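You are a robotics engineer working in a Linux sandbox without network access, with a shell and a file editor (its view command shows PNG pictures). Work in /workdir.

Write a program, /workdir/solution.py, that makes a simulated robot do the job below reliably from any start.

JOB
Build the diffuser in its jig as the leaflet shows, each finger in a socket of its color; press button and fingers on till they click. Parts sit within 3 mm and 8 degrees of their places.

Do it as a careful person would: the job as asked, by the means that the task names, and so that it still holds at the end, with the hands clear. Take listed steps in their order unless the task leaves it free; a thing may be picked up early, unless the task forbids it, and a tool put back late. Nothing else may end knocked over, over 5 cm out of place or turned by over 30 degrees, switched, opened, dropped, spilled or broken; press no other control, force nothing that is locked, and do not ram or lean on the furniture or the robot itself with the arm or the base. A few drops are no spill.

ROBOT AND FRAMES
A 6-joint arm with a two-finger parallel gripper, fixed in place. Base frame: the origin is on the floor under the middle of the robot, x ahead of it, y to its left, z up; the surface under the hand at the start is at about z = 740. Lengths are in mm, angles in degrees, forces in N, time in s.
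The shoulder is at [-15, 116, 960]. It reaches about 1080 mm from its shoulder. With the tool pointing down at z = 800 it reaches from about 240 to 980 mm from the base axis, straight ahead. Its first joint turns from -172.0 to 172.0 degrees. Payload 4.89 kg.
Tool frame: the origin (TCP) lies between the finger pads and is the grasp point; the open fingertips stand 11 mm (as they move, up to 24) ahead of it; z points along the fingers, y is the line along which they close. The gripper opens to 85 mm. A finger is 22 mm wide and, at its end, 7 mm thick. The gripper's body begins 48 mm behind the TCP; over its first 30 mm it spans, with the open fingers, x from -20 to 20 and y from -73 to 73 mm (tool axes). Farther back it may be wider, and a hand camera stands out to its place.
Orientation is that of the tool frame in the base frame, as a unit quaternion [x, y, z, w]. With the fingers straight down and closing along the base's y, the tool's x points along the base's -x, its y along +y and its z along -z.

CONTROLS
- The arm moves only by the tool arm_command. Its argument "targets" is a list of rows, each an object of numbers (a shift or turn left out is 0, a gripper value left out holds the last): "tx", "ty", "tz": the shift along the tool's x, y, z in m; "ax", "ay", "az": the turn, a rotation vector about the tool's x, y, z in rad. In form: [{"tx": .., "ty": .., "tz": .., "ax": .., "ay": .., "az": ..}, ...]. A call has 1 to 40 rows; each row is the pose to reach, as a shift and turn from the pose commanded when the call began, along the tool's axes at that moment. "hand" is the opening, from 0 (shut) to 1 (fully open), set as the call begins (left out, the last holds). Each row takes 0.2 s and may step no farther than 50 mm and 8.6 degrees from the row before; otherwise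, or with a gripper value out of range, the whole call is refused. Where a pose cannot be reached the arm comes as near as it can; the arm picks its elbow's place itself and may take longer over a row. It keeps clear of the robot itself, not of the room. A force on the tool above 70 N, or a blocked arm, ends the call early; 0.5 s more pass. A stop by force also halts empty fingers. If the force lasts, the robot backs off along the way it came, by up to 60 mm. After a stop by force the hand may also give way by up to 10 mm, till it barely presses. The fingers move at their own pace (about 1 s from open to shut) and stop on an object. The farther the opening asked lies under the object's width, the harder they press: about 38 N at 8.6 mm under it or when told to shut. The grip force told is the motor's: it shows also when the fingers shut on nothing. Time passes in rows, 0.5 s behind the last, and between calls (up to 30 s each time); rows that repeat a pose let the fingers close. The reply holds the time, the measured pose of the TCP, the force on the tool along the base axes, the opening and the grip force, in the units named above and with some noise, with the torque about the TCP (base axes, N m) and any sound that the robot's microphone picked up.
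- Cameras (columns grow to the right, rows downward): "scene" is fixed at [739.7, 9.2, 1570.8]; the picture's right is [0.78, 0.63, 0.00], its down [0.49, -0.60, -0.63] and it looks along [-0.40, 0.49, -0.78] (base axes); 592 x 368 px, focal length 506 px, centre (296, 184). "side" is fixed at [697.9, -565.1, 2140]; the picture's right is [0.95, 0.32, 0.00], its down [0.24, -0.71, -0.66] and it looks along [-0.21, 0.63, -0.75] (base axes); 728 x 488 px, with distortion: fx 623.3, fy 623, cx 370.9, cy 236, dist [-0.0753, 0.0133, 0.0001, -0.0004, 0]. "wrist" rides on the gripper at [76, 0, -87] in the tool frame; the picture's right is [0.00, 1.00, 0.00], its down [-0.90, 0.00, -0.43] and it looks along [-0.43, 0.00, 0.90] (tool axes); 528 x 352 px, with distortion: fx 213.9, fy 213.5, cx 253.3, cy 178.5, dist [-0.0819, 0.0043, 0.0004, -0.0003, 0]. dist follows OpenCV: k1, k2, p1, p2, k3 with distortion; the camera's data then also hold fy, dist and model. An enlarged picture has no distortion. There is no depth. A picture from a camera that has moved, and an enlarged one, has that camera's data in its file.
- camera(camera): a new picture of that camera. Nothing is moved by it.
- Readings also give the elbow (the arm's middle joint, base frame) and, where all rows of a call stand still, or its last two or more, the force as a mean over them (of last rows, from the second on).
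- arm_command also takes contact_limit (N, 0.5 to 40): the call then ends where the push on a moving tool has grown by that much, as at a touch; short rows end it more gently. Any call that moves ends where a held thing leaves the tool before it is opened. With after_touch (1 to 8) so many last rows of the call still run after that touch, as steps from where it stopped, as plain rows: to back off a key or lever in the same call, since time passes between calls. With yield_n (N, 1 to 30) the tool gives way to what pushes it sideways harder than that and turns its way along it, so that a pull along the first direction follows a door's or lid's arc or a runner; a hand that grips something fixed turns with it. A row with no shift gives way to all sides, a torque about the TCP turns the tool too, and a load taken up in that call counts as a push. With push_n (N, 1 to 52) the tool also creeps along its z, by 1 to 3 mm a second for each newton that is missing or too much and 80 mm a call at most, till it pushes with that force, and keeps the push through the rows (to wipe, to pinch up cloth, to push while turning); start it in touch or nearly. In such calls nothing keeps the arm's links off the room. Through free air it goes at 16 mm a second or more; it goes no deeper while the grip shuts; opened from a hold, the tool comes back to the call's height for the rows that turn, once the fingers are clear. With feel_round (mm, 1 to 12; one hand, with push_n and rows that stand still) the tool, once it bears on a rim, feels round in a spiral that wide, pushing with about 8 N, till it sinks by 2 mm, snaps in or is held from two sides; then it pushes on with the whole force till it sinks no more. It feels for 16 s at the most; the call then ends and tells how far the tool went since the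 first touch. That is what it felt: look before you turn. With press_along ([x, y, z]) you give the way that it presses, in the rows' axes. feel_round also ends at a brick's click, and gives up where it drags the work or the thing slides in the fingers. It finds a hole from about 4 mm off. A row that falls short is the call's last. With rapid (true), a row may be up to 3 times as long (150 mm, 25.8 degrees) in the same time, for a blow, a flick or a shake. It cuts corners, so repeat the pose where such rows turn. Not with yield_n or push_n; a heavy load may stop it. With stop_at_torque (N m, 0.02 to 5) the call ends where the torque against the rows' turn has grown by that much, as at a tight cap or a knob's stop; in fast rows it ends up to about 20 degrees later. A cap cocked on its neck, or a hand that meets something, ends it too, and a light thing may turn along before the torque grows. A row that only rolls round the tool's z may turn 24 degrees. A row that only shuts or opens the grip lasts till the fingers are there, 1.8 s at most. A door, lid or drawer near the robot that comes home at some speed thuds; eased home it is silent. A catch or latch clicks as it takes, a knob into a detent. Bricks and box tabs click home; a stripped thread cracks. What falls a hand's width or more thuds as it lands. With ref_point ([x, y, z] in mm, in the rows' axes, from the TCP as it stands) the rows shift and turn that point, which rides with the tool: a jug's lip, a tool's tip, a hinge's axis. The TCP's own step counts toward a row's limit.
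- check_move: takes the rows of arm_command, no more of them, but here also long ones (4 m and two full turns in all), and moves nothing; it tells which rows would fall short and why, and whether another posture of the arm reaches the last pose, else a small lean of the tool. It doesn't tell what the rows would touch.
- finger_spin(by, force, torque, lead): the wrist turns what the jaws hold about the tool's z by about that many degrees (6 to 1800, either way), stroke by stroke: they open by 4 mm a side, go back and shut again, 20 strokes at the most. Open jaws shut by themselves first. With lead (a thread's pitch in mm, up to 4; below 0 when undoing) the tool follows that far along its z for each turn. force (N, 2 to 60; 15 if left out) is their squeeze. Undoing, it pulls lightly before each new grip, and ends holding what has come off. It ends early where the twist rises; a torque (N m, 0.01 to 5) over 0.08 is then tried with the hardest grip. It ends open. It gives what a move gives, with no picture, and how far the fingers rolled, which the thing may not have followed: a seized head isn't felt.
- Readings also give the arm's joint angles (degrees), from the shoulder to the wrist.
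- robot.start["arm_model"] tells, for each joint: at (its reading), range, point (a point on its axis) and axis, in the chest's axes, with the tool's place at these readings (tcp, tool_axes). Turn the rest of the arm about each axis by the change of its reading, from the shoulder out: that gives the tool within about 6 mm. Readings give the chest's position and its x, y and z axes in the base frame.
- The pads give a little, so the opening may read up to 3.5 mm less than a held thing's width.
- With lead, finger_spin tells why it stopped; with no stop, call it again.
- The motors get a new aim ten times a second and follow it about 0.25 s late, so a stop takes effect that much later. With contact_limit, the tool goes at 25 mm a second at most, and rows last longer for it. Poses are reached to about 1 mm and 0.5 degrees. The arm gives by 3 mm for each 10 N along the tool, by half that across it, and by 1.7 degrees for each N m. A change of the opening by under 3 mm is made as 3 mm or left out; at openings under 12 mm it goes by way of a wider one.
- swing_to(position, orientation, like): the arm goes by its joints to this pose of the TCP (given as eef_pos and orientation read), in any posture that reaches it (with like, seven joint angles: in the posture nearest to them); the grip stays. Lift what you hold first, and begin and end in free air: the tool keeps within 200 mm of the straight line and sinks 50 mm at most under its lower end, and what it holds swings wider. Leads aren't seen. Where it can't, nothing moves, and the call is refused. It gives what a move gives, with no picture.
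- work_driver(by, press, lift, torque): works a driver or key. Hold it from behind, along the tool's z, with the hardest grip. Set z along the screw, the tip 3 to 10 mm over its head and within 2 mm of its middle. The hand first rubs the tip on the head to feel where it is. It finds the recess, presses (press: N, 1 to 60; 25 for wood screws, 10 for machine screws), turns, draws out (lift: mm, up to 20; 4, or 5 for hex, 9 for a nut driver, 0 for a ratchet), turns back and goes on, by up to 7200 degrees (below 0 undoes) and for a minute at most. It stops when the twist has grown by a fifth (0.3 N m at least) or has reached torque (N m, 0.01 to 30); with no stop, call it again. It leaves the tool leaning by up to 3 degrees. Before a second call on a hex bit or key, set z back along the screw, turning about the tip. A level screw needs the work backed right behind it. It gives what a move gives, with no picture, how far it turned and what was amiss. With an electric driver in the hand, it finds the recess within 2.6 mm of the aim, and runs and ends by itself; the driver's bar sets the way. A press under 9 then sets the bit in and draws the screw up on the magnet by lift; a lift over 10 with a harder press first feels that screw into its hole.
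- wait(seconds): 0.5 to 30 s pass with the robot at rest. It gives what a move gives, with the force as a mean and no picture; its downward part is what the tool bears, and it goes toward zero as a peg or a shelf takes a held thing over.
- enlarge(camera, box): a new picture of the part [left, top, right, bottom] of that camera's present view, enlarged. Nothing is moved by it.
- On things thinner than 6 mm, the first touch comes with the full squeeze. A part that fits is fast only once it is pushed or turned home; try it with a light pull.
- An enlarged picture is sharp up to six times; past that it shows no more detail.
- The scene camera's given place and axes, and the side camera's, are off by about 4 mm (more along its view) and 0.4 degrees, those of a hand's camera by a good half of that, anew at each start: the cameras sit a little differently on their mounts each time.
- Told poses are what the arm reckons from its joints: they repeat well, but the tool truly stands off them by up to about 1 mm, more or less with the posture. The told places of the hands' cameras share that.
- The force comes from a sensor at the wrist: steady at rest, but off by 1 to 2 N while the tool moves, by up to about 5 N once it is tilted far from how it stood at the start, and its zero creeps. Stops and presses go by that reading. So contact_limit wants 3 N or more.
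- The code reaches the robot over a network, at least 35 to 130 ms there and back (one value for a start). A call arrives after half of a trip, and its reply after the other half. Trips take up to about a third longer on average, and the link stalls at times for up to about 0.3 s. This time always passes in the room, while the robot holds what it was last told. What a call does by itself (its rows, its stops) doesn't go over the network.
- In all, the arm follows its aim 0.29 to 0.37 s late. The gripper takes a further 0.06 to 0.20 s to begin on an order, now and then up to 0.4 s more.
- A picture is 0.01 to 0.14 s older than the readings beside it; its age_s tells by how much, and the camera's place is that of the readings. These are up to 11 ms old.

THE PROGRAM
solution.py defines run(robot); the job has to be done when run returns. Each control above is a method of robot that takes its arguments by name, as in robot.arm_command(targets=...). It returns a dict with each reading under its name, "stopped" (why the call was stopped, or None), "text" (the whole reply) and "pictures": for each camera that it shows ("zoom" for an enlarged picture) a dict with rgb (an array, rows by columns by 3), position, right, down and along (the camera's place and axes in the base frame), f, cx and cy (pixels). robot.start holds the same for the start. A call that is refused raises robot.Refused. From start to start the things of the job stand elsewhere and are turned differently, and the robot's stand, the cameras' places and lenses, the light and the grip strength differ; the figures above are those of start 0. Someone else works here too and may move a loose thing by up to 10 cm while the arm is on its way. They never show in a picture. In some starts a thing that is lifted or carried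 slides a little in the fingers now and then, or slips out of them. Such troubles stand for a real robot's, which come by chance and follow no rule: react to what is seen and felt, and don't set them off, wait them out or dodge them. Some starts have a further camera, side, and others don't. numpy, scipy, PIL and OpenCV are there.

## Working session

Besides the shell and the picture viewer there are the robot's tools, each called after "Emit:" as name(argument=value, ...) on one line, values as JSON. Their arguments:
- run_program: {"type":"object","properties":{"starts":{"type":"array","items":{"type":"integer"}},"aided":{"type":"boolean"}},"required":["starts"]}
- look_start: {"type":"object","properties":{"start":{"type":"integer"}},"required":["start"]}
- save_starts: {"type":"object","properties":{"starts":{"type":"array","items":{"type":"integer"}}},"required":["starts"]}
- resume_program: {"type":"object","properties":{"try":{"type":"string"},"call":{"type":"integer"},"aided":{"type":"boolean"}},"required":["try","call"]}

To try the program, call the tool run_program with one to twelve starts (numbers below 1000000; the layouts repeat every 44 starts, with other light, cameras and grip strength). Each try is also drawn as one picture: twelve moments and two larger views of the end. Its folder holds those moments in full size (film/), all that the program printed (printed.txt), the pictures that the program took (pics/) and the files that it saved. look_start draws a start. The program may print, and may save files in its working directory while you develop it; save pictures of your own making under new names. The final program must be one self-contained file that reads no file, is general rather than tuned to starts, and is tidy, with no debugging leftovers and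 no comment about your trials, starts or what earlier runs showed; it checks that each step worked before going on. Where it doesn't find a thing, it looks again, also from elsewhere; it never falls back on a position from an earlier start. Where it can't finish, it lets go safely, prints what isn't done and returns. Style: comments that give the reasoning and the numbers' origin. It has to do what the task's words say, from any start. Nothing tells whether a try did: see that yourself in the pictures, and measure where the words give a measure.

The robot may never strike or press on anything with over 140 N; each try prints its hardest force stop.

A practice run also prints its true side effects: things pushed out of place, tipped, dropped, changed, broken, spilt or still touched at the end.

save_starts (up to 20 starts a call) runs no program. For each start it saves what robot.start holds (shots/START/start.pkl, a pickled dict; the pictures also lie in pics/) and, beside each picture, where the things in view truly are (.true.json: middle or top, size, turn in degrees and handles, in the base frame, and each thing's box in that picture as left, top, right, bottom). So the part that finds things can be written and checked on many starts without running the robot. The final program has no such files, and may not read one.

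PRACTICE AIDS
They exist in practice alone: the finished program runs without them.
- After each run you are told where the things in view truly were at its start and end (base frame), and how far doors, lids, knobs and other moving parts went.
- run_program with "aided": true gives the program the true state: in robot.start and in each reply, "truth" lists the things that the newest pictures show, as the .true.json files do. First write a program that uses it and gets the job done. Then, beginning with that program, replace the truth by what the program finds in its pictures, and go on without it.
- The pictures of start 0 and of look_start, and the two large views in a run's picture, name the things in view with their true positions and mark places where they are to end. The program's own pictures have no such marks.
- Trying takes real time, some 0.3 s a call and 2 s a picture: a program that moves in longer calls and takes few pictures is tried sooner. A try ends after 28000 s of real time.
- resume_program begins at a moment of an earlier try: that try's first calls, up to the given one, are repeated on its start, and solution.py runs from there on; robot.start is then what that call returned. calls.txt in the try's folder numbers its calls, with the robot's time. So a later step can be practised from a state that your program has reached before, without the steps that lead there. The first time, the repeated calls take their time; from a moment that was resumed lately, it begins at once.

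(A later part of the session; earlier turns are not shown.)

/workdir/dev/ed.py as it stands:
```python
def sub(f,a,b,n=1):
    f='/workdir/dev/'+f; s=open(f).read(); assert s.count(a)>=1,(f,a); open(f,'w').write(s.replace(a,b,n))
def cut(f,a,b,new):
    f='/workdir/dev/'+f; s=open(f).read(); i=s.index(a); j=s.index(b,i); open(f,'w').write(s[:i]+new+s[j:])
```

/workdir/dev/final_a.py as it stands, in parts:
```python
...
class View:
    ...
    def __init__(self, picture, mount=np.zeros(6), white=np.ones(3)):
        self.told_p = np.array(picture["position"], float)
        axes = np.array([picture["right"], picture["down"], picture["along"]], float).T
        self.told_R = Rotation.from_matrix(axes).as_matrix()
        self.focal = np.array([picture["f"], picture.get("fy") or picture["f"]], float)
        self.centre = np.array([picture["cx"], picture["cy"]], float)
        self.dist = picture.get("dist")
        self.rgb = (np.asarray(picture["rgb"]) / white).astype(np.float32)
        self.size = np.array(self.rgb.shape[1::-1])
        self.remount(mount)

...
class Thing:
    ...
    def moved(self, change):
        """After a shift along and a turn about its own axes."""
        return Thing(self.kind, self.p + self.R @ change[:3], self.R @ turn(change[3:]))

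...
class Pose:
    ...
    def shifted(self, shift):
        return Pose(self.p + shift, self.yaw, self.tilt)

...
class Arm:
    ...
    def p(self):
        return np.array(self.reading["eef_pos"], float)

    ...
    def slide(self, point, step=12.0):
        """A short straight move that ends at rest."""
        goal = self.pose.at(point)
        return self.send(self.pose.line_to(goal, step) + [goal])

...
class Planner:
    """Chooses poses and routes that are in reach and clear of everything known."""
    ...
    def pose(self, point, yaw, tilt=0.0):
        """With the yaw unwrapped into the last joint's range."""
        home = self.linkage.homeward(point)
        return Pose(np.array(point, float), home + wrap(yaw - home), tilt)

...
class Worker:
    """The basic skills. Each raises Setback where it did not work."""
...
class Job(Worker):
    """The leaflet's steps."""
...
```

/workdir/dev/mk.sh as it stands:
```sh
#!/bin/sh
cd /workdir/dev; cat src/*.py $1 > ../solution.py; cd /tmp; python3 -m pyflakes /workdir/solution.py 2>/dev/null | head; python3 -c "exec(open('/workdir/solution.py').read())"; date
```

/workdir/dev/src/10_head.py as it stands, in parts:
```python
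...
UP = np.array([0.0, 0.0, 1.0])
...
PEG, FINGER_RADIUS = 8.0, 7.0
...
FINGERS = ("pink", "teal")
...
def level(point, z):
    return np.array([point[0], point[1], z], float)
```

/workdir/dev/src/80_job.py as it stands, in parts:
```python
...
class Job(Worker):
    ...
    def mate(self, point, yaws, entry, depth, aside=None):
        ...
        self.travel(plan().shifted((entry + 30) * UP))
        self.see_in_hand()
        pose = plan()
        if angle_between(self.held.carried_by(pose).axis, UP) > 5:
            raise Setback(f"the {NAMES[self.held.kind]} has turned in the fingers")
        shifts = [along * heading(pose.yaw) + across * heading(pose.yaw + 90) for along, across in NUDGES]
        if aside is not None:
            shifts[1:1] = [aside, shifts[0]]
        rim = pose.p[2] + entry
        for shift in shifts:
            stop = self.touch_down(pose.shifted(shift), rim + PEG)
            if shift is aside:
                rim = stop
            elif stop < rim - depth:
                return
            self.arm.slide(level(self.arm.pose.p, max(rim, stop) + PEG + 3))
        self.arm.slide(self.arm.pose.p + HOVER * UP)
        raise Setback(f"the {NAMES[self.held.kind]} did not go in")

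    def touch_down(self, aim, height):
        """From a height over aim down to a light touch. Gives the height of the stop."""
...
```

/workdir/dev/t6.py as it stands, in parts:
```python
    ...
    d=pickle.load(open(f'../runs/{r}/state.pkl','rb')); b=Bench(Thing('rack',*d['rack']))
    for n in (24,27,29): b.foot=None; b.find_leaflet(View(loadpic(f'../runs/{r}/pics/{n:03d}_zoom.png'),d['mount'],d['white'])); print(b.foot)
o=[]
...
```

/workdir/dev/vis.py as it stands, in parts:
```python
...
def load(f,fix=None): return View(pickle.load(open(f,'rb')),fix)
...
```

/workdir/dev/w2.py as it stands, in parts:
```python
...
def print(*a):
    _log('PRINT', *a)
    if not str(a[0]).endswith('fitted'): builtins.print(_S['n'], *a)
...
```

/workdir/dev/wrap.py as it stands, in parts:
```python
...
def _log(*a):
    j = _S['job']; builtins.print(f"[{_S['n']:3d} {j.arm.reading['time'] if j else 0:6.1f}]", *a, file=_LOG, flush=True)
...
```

View /workdir/dev/m.png

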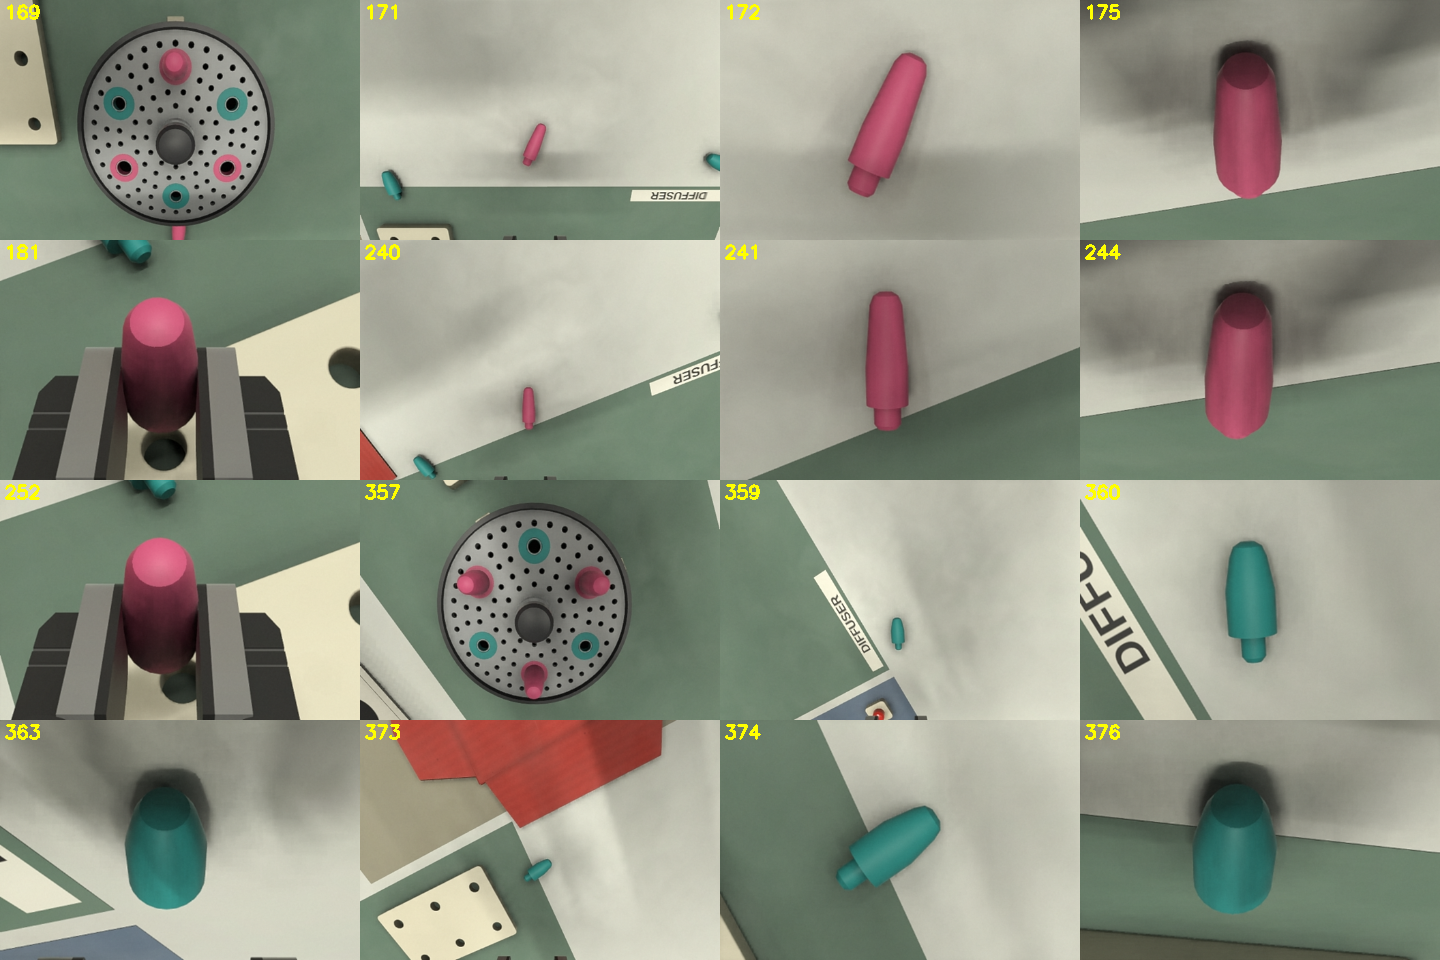

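```bash
cd /workdir; cat > solution.py <<'E'
def run(robot):
    s = robot.start
    print({k: s.get(k) for k in ("eef_pos", "orientation", "contact_force", "gripper_width", "stopped")})
    r = robot.camera(camera="wrist")
    print([(t["name"], t["centre"], t["tilt"]) for t in r["truth"] if "finger" in t["name"] or "bowl" in t["name"]])
    robot.enlarge(camera="side", box=[0, 0, 728, 488]) if "side" in s.get("pictures", {}) else None
E
sed -n 148,166p runs/030_start35/calls.txt | tr '\n' ';'; sed -n 286,300p runs/030_start35/calls.txt | tr '\n' ';'
```

```text
148 247.0 s arm_command;149 248.7 s arm_command;150 253.1 s arm_command;151 253.2 s enlarge;152 255.0 s arm_command;153 257.3 s arm_command;154 258.6 s arm_command;155 260.1 s arm_command;156 261.2 s arm_command;157 262.4 s arm_command;158 263.6 s arm_command;159 264.7 s arm_command;160 266.4 s arm_command;161 267.5 s arm_command;162 268.7 s arm_command;163 269.8 s arm_command;164 270.9 s arm_command;165 272.1 s arm_command;166 273.6 s arm_command;286 464.5 s arm_command;287 468.4 s arm_command;288 468.5 s enlarge;289 468.8 s enlarge;290 470.3 s arm_command;291 472.4 s arm_command;292 472.5 s enlarge;293 475.3 s arm_command;294 476.4 s arm_command;295 477.5 s arm_command;296 478.8 s arm_command;297 481.0 s arm_command;298 484.6 s arm_command;299 484.7 s enlarge;300 486.6 s arm_command;
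```

Emit:
resume_program(try="030_start35", call=154, aided=true)

```text
start 35: the program ran to its end; ended at 259 s after 1 calls; force stops 0; side effects: df finger4 is still touched; picture: runs/032_start35/film.png
truly, at the start (base frame, mm): air baffle middle [293.0, 560.0, 752.0], turned 64.0 degrees; face plate middle [235.0, 750.0, 751.0], turned -45.0 degrees; center button middle [242.0, 509.0, 749.0], turned -119.0 degrees; long finger middle [531.0, 466.0, 747.0], turned 171.0 degrees; long finger middle [463.0, 775.0, 747.0], turned -24.0 degrees; long finger middle [573.0, 693.0, 747.0], turned 124.0 degrees; short finger middle [381.0, 463.0, 747.0], turned -125.0 degrees; short finger middle [589.0, 498.0, 747.0], turned -33.0 degrees; short finger middle [112.0, 697.0, 747.0], turned -70.0 degrees; red gift box back wall middle [503.0, 239.0, 741.0], turned to -0.0 degrees (shut 90.0, open 0.0); red gift box lid middle [439.0, 303.0, 741.0], turned to -0.0 degrees (shut 90.0, open 0.0); red gift box left lid wing middle [361.0, 229.0, 741.0], turned to 0.0 degrees (shut 90.0, open 0.0); red gift box left back ear middle [420.0, 153.0, 741.0], turned to 0.0 degrees (shut 90.0, open 0.0); red gift box lid flap middle [379.0, 363.0, 741.0], turned to -0.0 degrees (shut 90.0, open 0.0); red gift box middle [570.0, 172.0, 741.0], turned 45.0 degrees; red gift box left side middle [485.0, 87.0, 741.0], turned to -0.0 degrees (shut 90.0, open 0.0)
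truly, at the end (base frame, mm): air baffle middle [386.0, 697.0, 809.0], turned 62.0 degrees; face plate middle [386.0, 697.0, 830.0], turned -45.0 degrees; center button middle [386.0, 697.0, 850.0], turned -124.0 degrees; long finger middle [357.0, 668.0, 842.0], turned -86.0 degrees; long finger middle [463.0, 775.0, 747.0], turned -24.0 degrees; long finger middle [438.0, 502.0, 766.0], turned -12.0 degrees; short finger middle [381.0, 463.0, 747.0], turned -125.0 degrees; short finger middle [589.0, 498.0, 747.0], turned -33.0 degrees; short finger middle [112.0, 697.0, 747.0], turned -70.0 degrees; red gift box right lid wing middle [514.0, 382.0, 741.0], turned to 0.0 degrees (shut 90.0, open 0.0); red gift box lid flap middle [379.0, 363.0, 741.0], turned to -0.0 degrees (shut 90.0, open 0.0); folding brush middle [624.0, 412.0, 750.0], turned -42.0 degrees; diffuser bowl middle [386.0, 697.0, 796.0], turned -45.0 degrees; red gift box lid middle [439.0, 303.0, 741.0], turned to -0.0 degrees (shut 90.0, open 0.0); red gift box right back ear middle [590.0, 322.0, 741.0], turned to 0.0 degrees (shut 90.0, open 0.0); red gift box back wall middle [503.0, 239.0, 741.0], turned to -0.0 degrees (shut 90.0, open 0.0)
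truly, parts that move: red gift box back wall turns from 90 (shut) to 0 (open) degrees: -0 at the start, -0 to -0 on the way, -0 at the end; red gift box lid turns from 90 (shut) to 0 (open) degrees: -0 at the start, -0 to -0 on the way, -0 at the end; red gift box left lid wing turns from 90 (shut) to 0 (open) degrees: 0 at the start, 0 to 0 on the way, 0 at the end; red gift box left back ear turns from 90 (shut) to 0 (open) degrees: 0 at the start, 0 to 0 on the way, 0 at the end; red gift box lid flap turns from 90 (shut) to 0 (open) degrees: -0 at the start, -0 to -0 on the way, -0 at the end; red gift box left side turns from 90 (shut) to 0 (open) degrees: -0 at the start, -0 to -0 on the way, -0 at the end; red gift box right lid wing turns from 90 (shut) to 0 (open) degrees: 0 at the start, 0 to 0 on the way, 0 at the end; red gift box right back ear turns from 90 (shut) to 0 (open) degrees: 0 at the start, 0 to 0 on the way, 0 at the end
{'eef_pos': [456.3, 509.3, 789.2], 'orientation': [-0.166, 0.884, -0.081, -0.429], 'contact_force': [1.4, -0.7, -2.7], 'gripper_width': 11.2, 'stopped': None}
[('long finger', [357.0, 668.0, 842.0], 0), ('long finger', [463.0, 775.0, 747.0], 95), ('long finger', [438.0, 502.0, 766.0], 0), ('short finger', [381.0, 463.0, 747.0], 90), ('short finger', [589.0, 498.0, 747.0], 90), ('short finger', [112.0, 697.0, 747.0], 90), ('diffuser bowl', [386.0, 697.0, 796.0], 0)]
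```

Emit:
resume_program(try="030_start35", call=294, aided=true)

```text
start 35: the program ran to its end; ended at 478 s after 1 calls; force stops 0; side effects: none; picture: runs/033_start35/film.png
truly, at the start (base frame, mm): air baffle middle [293.0, 560.0, 752.0], turned 64.0 degrees; face plate middle [235.0, 750.0, 751.0], turned -45.0 degrees; center button middle [242.0, 509.0, 749.0], turned -119.0 degrees; long finger middle [531.0, 466.0, 747.0], turned 171.0 degrees; long finger middle [463.0, 775.0, 747.0], turned -24.0 degrees; long finger middle [573.0, 693.0, 747.0], turned 124.0 degrees; short finger middle [381.0, 463.0, 747.0], turned -125.0 degrees; short finger middle [589.0, 498.0, 747.0], turned -33.0 degrees; short finger middle [112.0, 697.0, 747.0], turned -70.0 degrees; red gift box back wall middle [503.0, 239.0, 741.0], turned to -0.0 degrees (shut 90.0, open 0.0); red gift box lid middle [439.0, 303.0, 741.0], turned to -0.0 degrees (shut 90.0, open 0.0); red gift box left lid wing middle [361.0, 229.0, 741.0], turned to 0.0 degrees (shut 90.0, open 0.0); red gift box left back ear middle [420.0, 153.0, 741.0], turned to 0.0 degrees (shut 90.0, open 0.0); red gift box lid flap middle [379.0, 363.0, 741.0], turned to -0.0 degrees (shut 90.0, open 0.0); red gift box middle [570.0, 172.0, 741.0], turned 45.0 degrees; red gift box left side middle [485.0, 87.0, 741.0], turned to -0.0 degrees (shut 90.0, open 0.0)
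truly, at the end (base frame, mm): face plate middle [385.0, 696.0, 830.0], turned -47.0 degrees; center button middle [385.0, 697.0, 850.0], turned -127.0 degrees; long finger middle [356.0, 669.0, 842.0], turned -89.0 degrees; long finger middle [303.0, 602.0, 747.0], turned 111.0 degrees; long finger middle [398.0, 474.0, 747.0], turned -21.0 degrees; short finger middle [378.0, 464.0, 747.0], turned 147.0 degrees; short finger middle [589.0, 498.0, 747.0], turned -33.0 degrees; short finger middle [112.0, 697.0, 747.0], turned -70.0 degrees; red gift box right lid wing middle [514.0, 382.0, 741.0], turned to 0.0 degrees (shut 90.0, open 0.0); red gift box lid flap middle [379.0, 363.0, 741.0], turned to -0.0 degrees (shut 90.0, open 0.0); diffuser bowl middle [385.0, 697.0, 796.0], turned -47.0 degrees; red gift box lid middle [439.0, 303.0, 741.0], turned to -0.0 degrees (shut 90.0, open 0.0); folding brush middle [624.0, 412.0, 750.0], turned -42.0 degrees; red gift box right back ear middle [590.0, 322.0, 741.0], turned to 0.0 degrees (shut 90.0, open 0.0); red gift box back wall middle [503.0, 239.0, 741.0], turned to -0.0 degrees (shut 90.0, open 0.0); red gift box left lid wing middle [361.0, 229.0, 741.0], turned to 0.0 degrees (shut 90.0, open 0.0)
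truly, parts that move: red gift box back wall turns from 90 (shut) to 0 (open) degrees: -0 at the start, -0 to -0 on the way, -0 at the end; red gift box lid turns from 90 (shut) to 0 (open) degrees: -0 at the start, -0 to -0 on the way, -0 at the end; red gift box left lid wing turns from 90 (shut) to 0 (open) degrees: 0 at the start, 0 to 0 on the way, 0 at the end; red gift box left back ear turns from 90 (shut) to 0 (open) degrees: 0 at the start, 0 to 0 on the way, 0 at the end; red gift box lid flap turns from 90 (shut) to 0 (open) degrees: -0 at the start, -0 to -0 on the way, -0 at the end; red gift box left side turns from 90 (shut) to 0 (open) degrees: -0 at the start, -0 to -0 on the way, -0 at the end; red gift box right lid wing turns from 90 (shut) to 0 (open) degrees: 0 at the start, 0 to 0 on the way, 0 at the end; red gift box right back ear turns from 90 (shut) to 0 (open) degrees: 0 at the start, 0 to 0 on the way, 0 at the end
{'eef_pos': [436.5, 503.2, 778.7], 'orientation': [-0.383, 0.924, -0.001, 0.001], 'contact_force': [0.6, -0.3, -0.2], 'gripper_width': 24.9, 'stopped': None}
[('long finger', [356.0, 669.0, 842.0], 0), ('long finger', [303.0, 602.0, 747.0], 95), ('long finger', [398.0, 474.0, 747.0], 95), ('short finger', [378.0, 464.0, 747.0], 90), ('short finger', [589.0, 498.0, 747.0], 90), ('short finger', [112.0, 697.0, 747.0], 90), ('diffuser bowl', [385.0, 697.0, 796.0], 0)]
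```

```bash
cd /workdir/runs/030_start35; python3 - <<'E'
import cv2,numpy as np,json
ns=[359,360,363,421,423,425,426,429]
ims=[]
for n in ns:
    im=cv2.resize(cv2.imread(f'pics/{n:03d}_zoom.png'),(360,240)); cv2.putText(im,str(n),(4,18),0,.6,(0,255,255),2); ims.append(im)
    d=json.load(open(f'pics/{n:03d}_zoom.json')); print(n,np.round(d['position']),np.round(d['along'],2))
for f in ('08_426s','09_584s'):
    im=cv2.imread(f'film/{f}.png'); h,w=im.shape[:2]; ims.append(cv2.resize(im[h//2:,w//5:w*7//10],(720,480)))
cv2.imwrite('/workdir/dev/m.png',np.vstack([np.hstack(ims[i:i+4]) for i in range(0,12,4)]))
E
```

```text
359 [123. 658. 989.] [-0.12  0.4  -0.91]
360 [123. 658. 989.] [-0.12  0.4  -0.91]
363 [156. 571. 815.] [-0.31  0.85 -0.43]
421 [ 394.  668. 1019.] [-0.13  0.4  -0.91]
423 [123. 657. 987.] [-0.13  0.4  -0.91]
425 [192. 656. 987.] [-0.13  0.4  -0.91]
426 [192. 656. 987.] [-0.13  0.4  -0.91]
429 [276. 773. 810.] [-0.68 -0.61 -0.41]
```

View /workdir/dev/m.png

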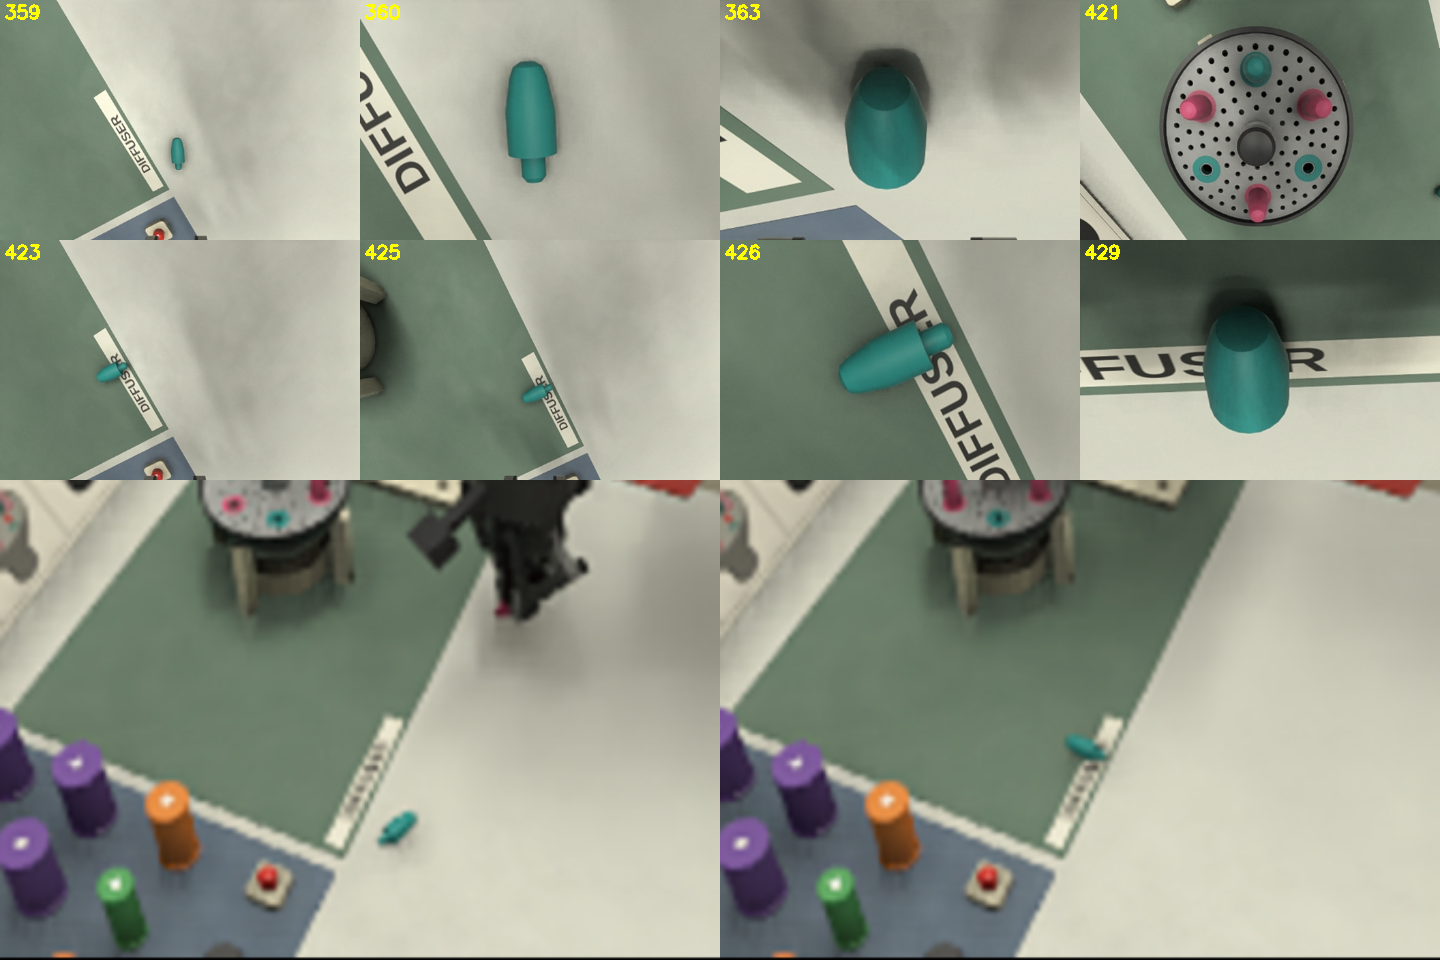

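```bash
cd /workdir/dev; cat > x2.py <<'E'
exec(open('/workdir/dev/ed.py').read())
sub('src/80_job.py','''        rim = pose.p[2] + entry
        for shift in shifts:
            stop = self.touch_down(pose.shifted(shift), rim + PEG)
            if shift is aside:
                rim = stop
            elif stop < rim - depth:
                return
            self.arm.slide(level(self.arm.pose.p, max(rim, stop) + PEG + 3))
''','''        rim = pose.p[2] + entry
        clear = rim + PEG
        for shift in shifts:
            stop = self.touch_down(pose.shifted(shift), clear)
            if shift is aside:
                rim = stop
            elif stop < rim - depth:
                return
            clear = max(rim, stop) + PEG + 3        # the peg may have been all the way in
            self.arm.slide(level(self.arm.pose.p, clear))
''')
E
python3 x2.py; (cat wrap.py; cat <<'E'

_see = Worker.see_in_hand
_B = [12, 7, 0, 14, 16, 5, 10, 10, 0, 12, 8, 0]
def _see2(self):
    _see(self)
    if self.held.kind in FINGERS and _B:
        d = _B.pop(0); self.held = self.held.moved(np.array([0, 0, d, 0, 0, 0.])); _log('BIAS', d)
Worker.see_in_hand = _see2
E
) > w4.py; ./mk.sh w4.py
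```

```text
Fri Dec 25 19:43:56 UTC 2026
```

Emit:
run_program(starts=[29], aided=true)

```text
start 29: the program ran to its end; ended at 884 s after 544 calls; force stops 0; side effects: none; picture: runs/034_start29/film.png
truly, at the start (base frame, mm): air baffle middle [338.0, 560.0, 752.0], turned -176.0 degrees; face plate middle [398.0, 700.0, 751.0], turned -53.0 degrees; center button middle [219.0, 572.0, 749.0], turned -35.0 degrees; long finger middle [410.0, 444.0, 747.0], turned -158.0 degrees; long finger middle [428.0, 505.0, 747.0], turned -152.0 degrees; long finger middle [477.0, 447.0, 747.0], turned 50.0 degrees; short finger middle [714.0, 410.0, 747.0], turned -93.0 degrees; short finger middle [632.0, 561.0, 747.0], turned -59.0 degrees; short finger middle [609.0, 650.0, 747.0], turned -16.0 degrees; lamp lens middle [214.0, 687.0, 753.0], turned -45.0 degrees; heat dial middle [170.0, 731.0, 748.0], turned -5.0 degrees; small roller middle [126.0, 775.0, 771.0], turned -45.0 degrees; medium roller middle [265.0, 738.0, 771.0], turned -45.0 degrees
truly, at the end (base frame, mm): air baffle middle [492.0, 591.0, 809.0], turned 174.0 degrees; face plate middle [491.0, 591.0, 830.0], turned -46.0 degrees; center button middle [492.0, 591.0, 850.0], turned -55.0 degrees; long finger middle [463.0, 563.0, 842.0], turned 87.0 degrees; long finger middle [481.0, 630.0, 842.0], turned 63.0 degrees; long finger middle [530.0, 580.0, 842.0], turned 28.0 degrees; short finger middle [501.0, 552.0, 836.0], turned -34.0 degrees; short finger middle [520.0, 619.0, 836.0], turned 150.0 degrees; short finger middle [453.0, 602.0, 836.0], turned 34.0 degrees; diffuser bowl middle [492.0, 591.0, 796.0], turned -44.0 degrees; red gift box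 lid flap middle [485.0, 257.0, 741.0], turned to -0.0 degrees (shut 90.0, open 0.0); lamp lens middle [214.0, 687.0, 753.0], turned -45.0 degrees; medium roller middle [265.0, 738.0, 771.0], turned -45.0 degrees; red gift box lid middle [545.0, 197.0, 741.0], turned to -0.0 degrees (shut 90.0, open 0.0); red gift box right lid wing middle [620.0, 276.0, 741.0], turned to 0.0 degrees (shut 90.0, open 0.0); red gift box left lid wing middle [467.0, 123.0, 741.0], turned to 0.0 degrees (shut 90.0, open 0.0)
truly, parts that move: red gift box right lid wing turns from 90 (shut) to 0 (open) degrees: 0 at the start, 0 to 0 on the way, 0 at the end; red gift box lid flap turns from 90 (shut) to 0 (open) degrees: -0 at the start, -0 to -0 on the way, -0 at the end; red gift box lid turns from 90 (shut) to 0 (open) degrees: -0 at the start, -0 to -0 on the way, -0 at the end; red gift box right back ear turns from 90 (shut) to 0 (open) degrees: 0 at the start, 0 to 0 on the way, 0 at the end; red gift box back wall turns from 90 (shut) to 0 (open) degrees: -0 at the start, -0 to -0 on the way, -0 at the end; red gift box left lid wing turns from 90 (shut) to 0 (open) degrees: 0 at the start, 0 to 0 on the way, 0 at the end; red gift box right side turns from 90 (shut) to 0 (open) degrees: -0 at the start, -0 to -0 on the way, -0 at the end
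96 trying again: there is no room to fit the long finger
112 trying again: there is no room to fit the long finger
146 trying again: there is no room to fit the long finger
163 trying again: there is no room to fit the long finger
228 trying again: there is no room to fit the long finger
244 trying again: there is no room to fit the long finger
282 trying again: there is no room to fit the long finger
```

```bash
cd /workdir/dev; grep -A14 BIAS ../runs/034_start29/log.txt | grep -v "track\|loose\|mouth\|take\|pick\|fit_fin" | cut -c1-150 | sed -n 1,90p
```

```text
[ 96  149.8] BIAS 12
[ 96  149.8] PRINT trying again: there is no room to fit the long finger
[ 96  149.8] set_aside
[ 98  158.6]     . {'contact_limit': 4.0} [342.2, 441.8, 767.1] F [1.1, -1.7, 2.7] w 13.6 31.8 ['stopped in row 10']
[ 98  161.4] let_go 45
[ 99  161.4]     . {'hand': 0.24} [342.2, 441.8, 767.1] F [1.2, -1.3, 2.3] w 20.5 0.0 []
[104  167.4]     . {'hand': 0.29} [351.9, 473.8, 899.9] F [-1.0, -0.7, -0.4] w 24.4 0.1 []
[107  171.9]     . {'contact_limit': 5.0} [341.3, 442.3, 765.9] F [1.3, -1.2, 2.6] w 24.4 0.0 []
--
[112  182.1] BIAS 7
[112  182.1] PRINT trying again: there is no room to fit the long finger
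[112  182.1] set_aside
[114  190.8]     . {'contact_limit': 4.0} [342.7, 441.6, 765.7] F [0.6, -1.8, 3.0] w 13.6 31.5 ['stopped in row 10']
[114  193.6] let_go 45
[115  193.6]     . {'hand': 0.24} [341.9, 440.8, 765.6] F [1.3, -1.4, 2.6] w 20.5 0.1 []
[120  200.1]     . {'hand': 0.29} [353.7, 478.7, 900.4] F [-0.5, 0.0, 0.1] w 24.4 0.1 []
[123  204.6]     . {'contact_limit': 5.0} [341.7, 441.4, 766.5] F [1.6, -1.7, 2.3] w 24.4 0.1 []
--
[129  215.9] BIAS 0
[129  215.9] touch_down P([550.02 415.14 771.41] 253 53.1) 787.4085595856017
[130  217.6]     centred [-0.22 -0.14]
[131  217.6]     . {'contact_limit': 5.0} [550.1, 415.2, 775.6] F [0.3, 0.8, -3.4] w 13.6 31.3 ['stopped in row 9']
[131  220.0] let_go 45
[132  220.0]     . {'hand': 0.24} [550.1, 415.2, 775.5] F [0.2, 0.4, -3.7] w 20.5 0.1 []
[137  226.5]     . {'hand': 0.29} [555.0, 432.9, 900.2] F [-0.6, -0.6, -0.5] w 24.4 0.0 []
[140  230.8]     . {'contact_limit': 5.0} [543.8, 395.2, 779.6] F [-0.5, -0.4, 0.0] w 24.4 0.2 []
[140  233.5]     centred [-0.02 -0.07]
[141  233.5]     . {'hand': 0.0} [543.6, 395.1, 778.5] F [-0.4, -0.9, 0.4] w 14.1 32.0 []
--
[146  242.8] BIAS 14
[146  242.8] PRINT trying again: there is no room to fit the long finger
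[146  242.8] stand_in_rack
[146  242.8] set_aside
[148  246.4]     . {'contact_limit': 4.0} [342.1, 441.1, 774.6] F [-0.6, -0.9, 1.2] w 13.6 31.8 ['stopped in row 6']
[148  248.2] let_go 45
[149  248.2]     . {'hand': 0.25} [342.1, 441.1, 774.6] F [-0.5, -1.1, 0.1] w 20.9 0.1 []
[154  254.3]     . {'hand': 0.29} [371.6, 470.0, 899.7] F [-0.1, 0.0, -0.3] w 24.9 0.0 []
[157  257.3]     . {'contact_limit': 5.0} [342.5, 440.9, 775.2] F [-0.2, 0.6, 0.0] w 24.9 0.1 []
--
[163  269.8] BIAS 16
[163  269.8] PRINT trying again: there is no room to fit the long finger
[163  269.8] stand_in_rack
[163  269.8] set_aside
[165  273.4]     . {'contact_limit': 4.0} [342.3, 440.9, 775.1] F [-1.0, 0.0, 1.1] w 14.1 32.2 ['stopped in row 6']
[165  275.1] let_go 45
[166  275.1]     . {'hand': 0.25} [342.3, 440.9, 775.1] F [-0.3, 0.0, 0.3] w 21.6 0.0 []
[171  281.1]     . {'hand': 0.29} [369.8, 469.0, 899.9] F [-0.1, -0.4, 0.4] w 25.5 0.1 []
[174  284.5]     . {'contact_limit': 5.0} [342.1, 440.8, 775.2] F [-0.4, -0.2, 0.7] w 25.5 0.2 []
--
[180  297.1] BIAS 5
[180  297.1] touch_down P([461.45 561.53 849.2 ] 224 -0.2) 865.199536697912
[183  301.1]     centred [0.35 0.07]
[184  301.1]     . {'contact_limit': 5.0} [461.8, 561.8, 855.8] F [-0.2, 0.1, 1.3] w 14.1 31.6 ['stopped in row 8']
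[185  304.5] touch_down P([454.32 554.52 849.2 ] 224 -0.2) 868.199536697912
[186  305.9]     centred [-0.22 -0.42]
[187  305.9]     . {'contact_limit': 5.0} [453.9, 554.1, 862.5] F [-0.6, -0.5, 0.4] w 14.1 31.7 ['stopped in row 6']
[188  308.7] touch_down P([461.45 561.53 849.2 ] 224 -0.2) 873.5
[192  313.2]     centred [0.05 0.87]
[193  313.2]     . {'contact_limit': 5.0} [462.0, 562.1, 855.7] F [-0.3, 0.0, 0.6] w 14.1 31.5 ['stopped in row 12']
[194  316.1]     . {} [462.0, 562.2, 855.6] F [-1.0, -0.4, 4.5] w 14.1 32.1 []
[195  317.4]     . {} [462.1, 562.2, 855.5] F [-2.0, -1.8, 11.0] w 14.1 31.9 []
[196  318.6]     . {} [462.2, 562.1, 854.8] F [-3.0, -3.0, 12.8] w 14.1 32.1 ['heard: snap']
[197  319.9]     . {} [462.2, 562.1, 854.8] F [-0.3, 0.0, 0.7] w 14.1 31.9 []
[197  321.3] true_up
--
[228  381.2] BIAS 10
[228  381.2] PRINT trying again: there is no room to fit the long finger
[228  381.2] set_aside
[230  390.6]     . {'contact_limit': 4.0} [342.0, 440.9, 765.5] F [1.4, -1.5, 2.4] w 13.6 31.6 ['stopped in row 10']
[230  393.4] let_go 45
[231  393.4]     . {'hand': 0.24} [341.9, 440.9, 765.5] F [1.6, -1.1, 1.5] w 20.9 0.0 []
[236  399.1]     . {'hand': 0.29} [348.4, 476.5, 900.1] F [-0.5, 0.2, -0.5] w 24.9 0.1 []
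[239  403.6]     . {'contact_limit': 5.0} [341.6, 440.4, 766.6] F [1.9, -1.6, 2.4] w 24.9 0.1 []
--
[244  413.8] BIAS 10
[244  413.8] PRINT trying again: there is no room to fit the long finger
[244  413.8] set_aside
[246  422.7]     . {'contact_limit': 4.0} [341.7, 441.1, 766.9] F [1.6, -1.0, 3.0] w 13.6 31.5 ['stopped in row 10']
[246  425.5] let_go 45
[247  425.5]     . {'hand': 0.24} [341.7, 441.2, 766.9] F [1.9, -0.8, 2.2] w 20.5 0.1 []
[252  431.9]     . {'hand': 0.29} [347.9, 476.2, 900.4] F [-0.3, -0.1, -0.1] w 24.4 0.0 []
[255  436.5]     . {'contact_limit': 5.0} [341.0, 441.3, 765.9] F [1.5, -2.0, 2.8] w 24.4 0.0 []
--
[262  448.8] BIAS 0
[262  448.8] touch_down P([547.33 415.09 771.61] 260 53.2) 787.6057486756209
[263  450.5]     centred [-0.13 -0.29]
[264  450.5]     . {'contact_limit': 5.0} [547.0, 415.1, 775.6] F [-0.1, -0.1, -2.9] w 13.6 31.2 ['stopped in row 9']
[264  452.8] let_go 45
[265  452.8]     . {'hand': 0.24} [547.5, 414.2, 775.6] F [0.1, -0.5, -3.3] w 20.9 0.0 []
[270  459.3]     . {'hand': 0.29} [550.5, 432.9, 900.2] F [-0.8, 0.0, -0.6] w 24.9 0.1 []
```

```bash
cd /workdir/dev; (cat wrap.py; cat <<'E'

_mate = Job.mate
_B = [12, 9, 14, 0, 0, 12, 10, 10, 6, 12, 14, 0]
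def _mate2(self, *a):
    d = _B.pop(0) if self.held.kind in FINGERS and _B else 0; _log('BIAS', d); n = [0]
    def choose(*b):
        n[0] += 1
        return Planner.choose(*b).shifted(-d * (n[0] > 1) * UP)
    self.planner.choose = choose
    try: _mate(self, *a)
    finally: del self.planner.choose
Job.mate = _mate2
E
) > w4.py; ./mk.sh w4.py
```

```text
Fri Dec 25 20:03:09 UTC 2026
```

Emit:
run_program(starts=[29], aided=true)

```text
start 29: the program ran to its end; ended at 690 s after 440 calls; force stops 0; side effects: none; picture: runs/035_start29/film.png
truly, at the start (base frame, mm): air baffle middle [338.0, 560.0, 752.0], turned -176.0 degrees; face plate middle [398.0, 700.0, 751.0], turned -53.0 degrees; center button middle [219.0, 572.0, 749.0], turned -35.0 degrees; long finger middle [410.0, 444.0, 747.0], turned -158.0 degrees; long finger middle [428.0, 505.0, 747.0], turned -152.0 degrees; long finger middle [477.0, 447.0, 747.0], turned 50.0 degrees; short finger middle [714.0, 410.0, 747.0], turned -93.0 degrees; short finger middle [632.0, 561.0, 747.0], turned -59.0 degrees; short finger middle [609.0, 650.0, 747.0], turned -16.0 degrees; lamp lens middle [214.0, 687.0, 753.0], turned -45.0 degrees; heat dial middle [170.0, 731.0, 748.0], turned -5.0 degrees; small roller middle [126.0, 775.0, 771.0], turned -45.0 degrees; medium roller middle [265.0, 738.0, 771.0], turned -45.0 degrees
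truly, at the end (base frame, mm): air baffle middle [491.0, 591.0, 809.0], turned 176.0 degrees; face plate middle [491.0, 590.0, 830.0], turned -45.0 degrees; center button middle [492.0, 590.0, 850.0], turned -54.0 degrees; long finger middle [463.0, 562.0, 842.0], turned 97.0 degrees; long finger middle [481.0, 629.0, 842.0], turned 64.0 degrees; long finger middle [530.0, 580.0, 842.0], turned 87.0 degrees; short finger middle [501.0, 551.0, 836.0], turned 145.0 degrees; short finger middle [519.0, 618.0, 836.0], turned 148.0 degrees; short finger middle [452.0, 601.0, 836.0], turned 32.0 degrees; diffuser bowl middle [492.0, 590.0, 796.0], turned -43.0 degrees; red gift box lid flap middle [485.0, 257.0, 741.0], turned to -0.0 degrees (shut 90.0, open 0.0); lamp lens middle [214.0, 687.0, 753.0], turned -45.0 degrees; medium roller middle [265.0, 738.0, 771.0], turned -45.0 degrees; red gift box lid middle [545.0, 197.0, 741.0], turned to -0.0 degrees (shut 90.0, open 0.0); red gift box right lid wing middle [620.0, 276.0, 741.0], turned to 0.0 degrees (shut 90.0, open 0.0); red gift box left lid wing middle [467.0, 123.0, 741.0], turned to 0.0 degrees (shut 90.0, open 0.0)
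truly, parts that move: red gift box right lid wing turns from 90 (shut) to 0 (open) degrees: 0 at the start, 0 to 0 on the way, 0 at the end; red gift box lid flap turns from 90 (shut) to 0 (open) degrees: -0 at the start, -0 to -0 on the way, -0 at the end; red gift box lid turns from 90 (shut) to 0 (open) degrees: -0 at the start, -0 to -0 on the way, -0 at the end; red gift box right back ear turns from 90 (shut) to 0 (open) degrees: 0 at the start, 0 to 0 on the way, 0 at the end; red gift box back wall turns from 90 (shut) to 0 (open) degrees: -0 at the start, -0 to -0 on the way, -0 at the end; red gift box left lid wing turns from 90 (shut) to 0 (open) degrees: 0 at the start, 0 to 0 on the way, 0 at the end; red gift box right side turns from 90 (shut) to 0 (open) degrees: -0 at the start, -0 to -0 on the way, -0 at the end
```

```bash
cd /workdir/dev; grep "BIAS\|touch_down\|PRINT" ../runs/035_start29/log.txt | cut -c1-60 | awk '{printf "%s ", ($0~/BIAS/?"\n" $NF:($0~/touch_down/?"t":$0))}'
```

```text
0 t [ 47   77.5] PRINT air baffle fitted 
0 t [ 65  104.2] PRINT face plate fitted 
0 t [ 85  133.1] PRINT centre button fitted 
12 t t t 
9 t t t [140  215.9] PRINT long finger fitted 
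14 t t t 
0 t [204  324.7] PRINT long finger fitted 
0 t 
12 t t t [267  426.1] PRINT long finger fitted 
10 t t t 
10 t t t [321  506.8] PRINT short finger fitted 
6 t t t 
12 t t t [379  591.3] PRINT short finger fitted 
14 t t t 
0 t [437  686.3] PRINT short finger fitted 
```

```bash
cd /workdir/dev; ./mk.sh; awk 'length>120' ../solution.py; grep -n -i "debug\|open(\|pickle\|truth\|_log\|BIAS" ../solution.py; wc -l ../solution.py; md5sum ../solution.py; cp ../solution.py final_b.py; diff final_a.py final_b.py; tail -15 ../solution.py
```

```text
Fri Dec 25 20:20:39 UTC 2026
1959 ../solution.py
feb55f69bcbe316695f748902a0a69b6  ../solution.py
1768a1769
>         clear = rim + PEG
1770c1771
<             stop = self.touch_down(pose.shifted(shift), rim + PEG)
---
>             stop = self.touch_down(pose.shifted(shift), clear)
1775c1776,1777
<             self.arm.slide(level(self.arm.pose.p, max(rim, stop) + PEG + 3))
---
>             clear = max(rim, stop) + PEG + 3        # the peg may have been all the way in
>             self.arm.slide(level(self.arm.pose.p, clear))
        self.lost_at = None
        self.confirm(socket)


def run(robot):
    job = Job(robot)
    try:
        job.build()
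    except (Setback, GiveUp, robot.Refused) as reason:
        print(f"Stopped: {reason}. Not fitted: {', '.join(job.undone()) or 'nothing'}.")
    try:
        if job.bench:
            job.withdraw()
    except (Setback, GiveUp, robot.Refused) as reason:
        print(f"Could not withdraw: {reason}.")
```

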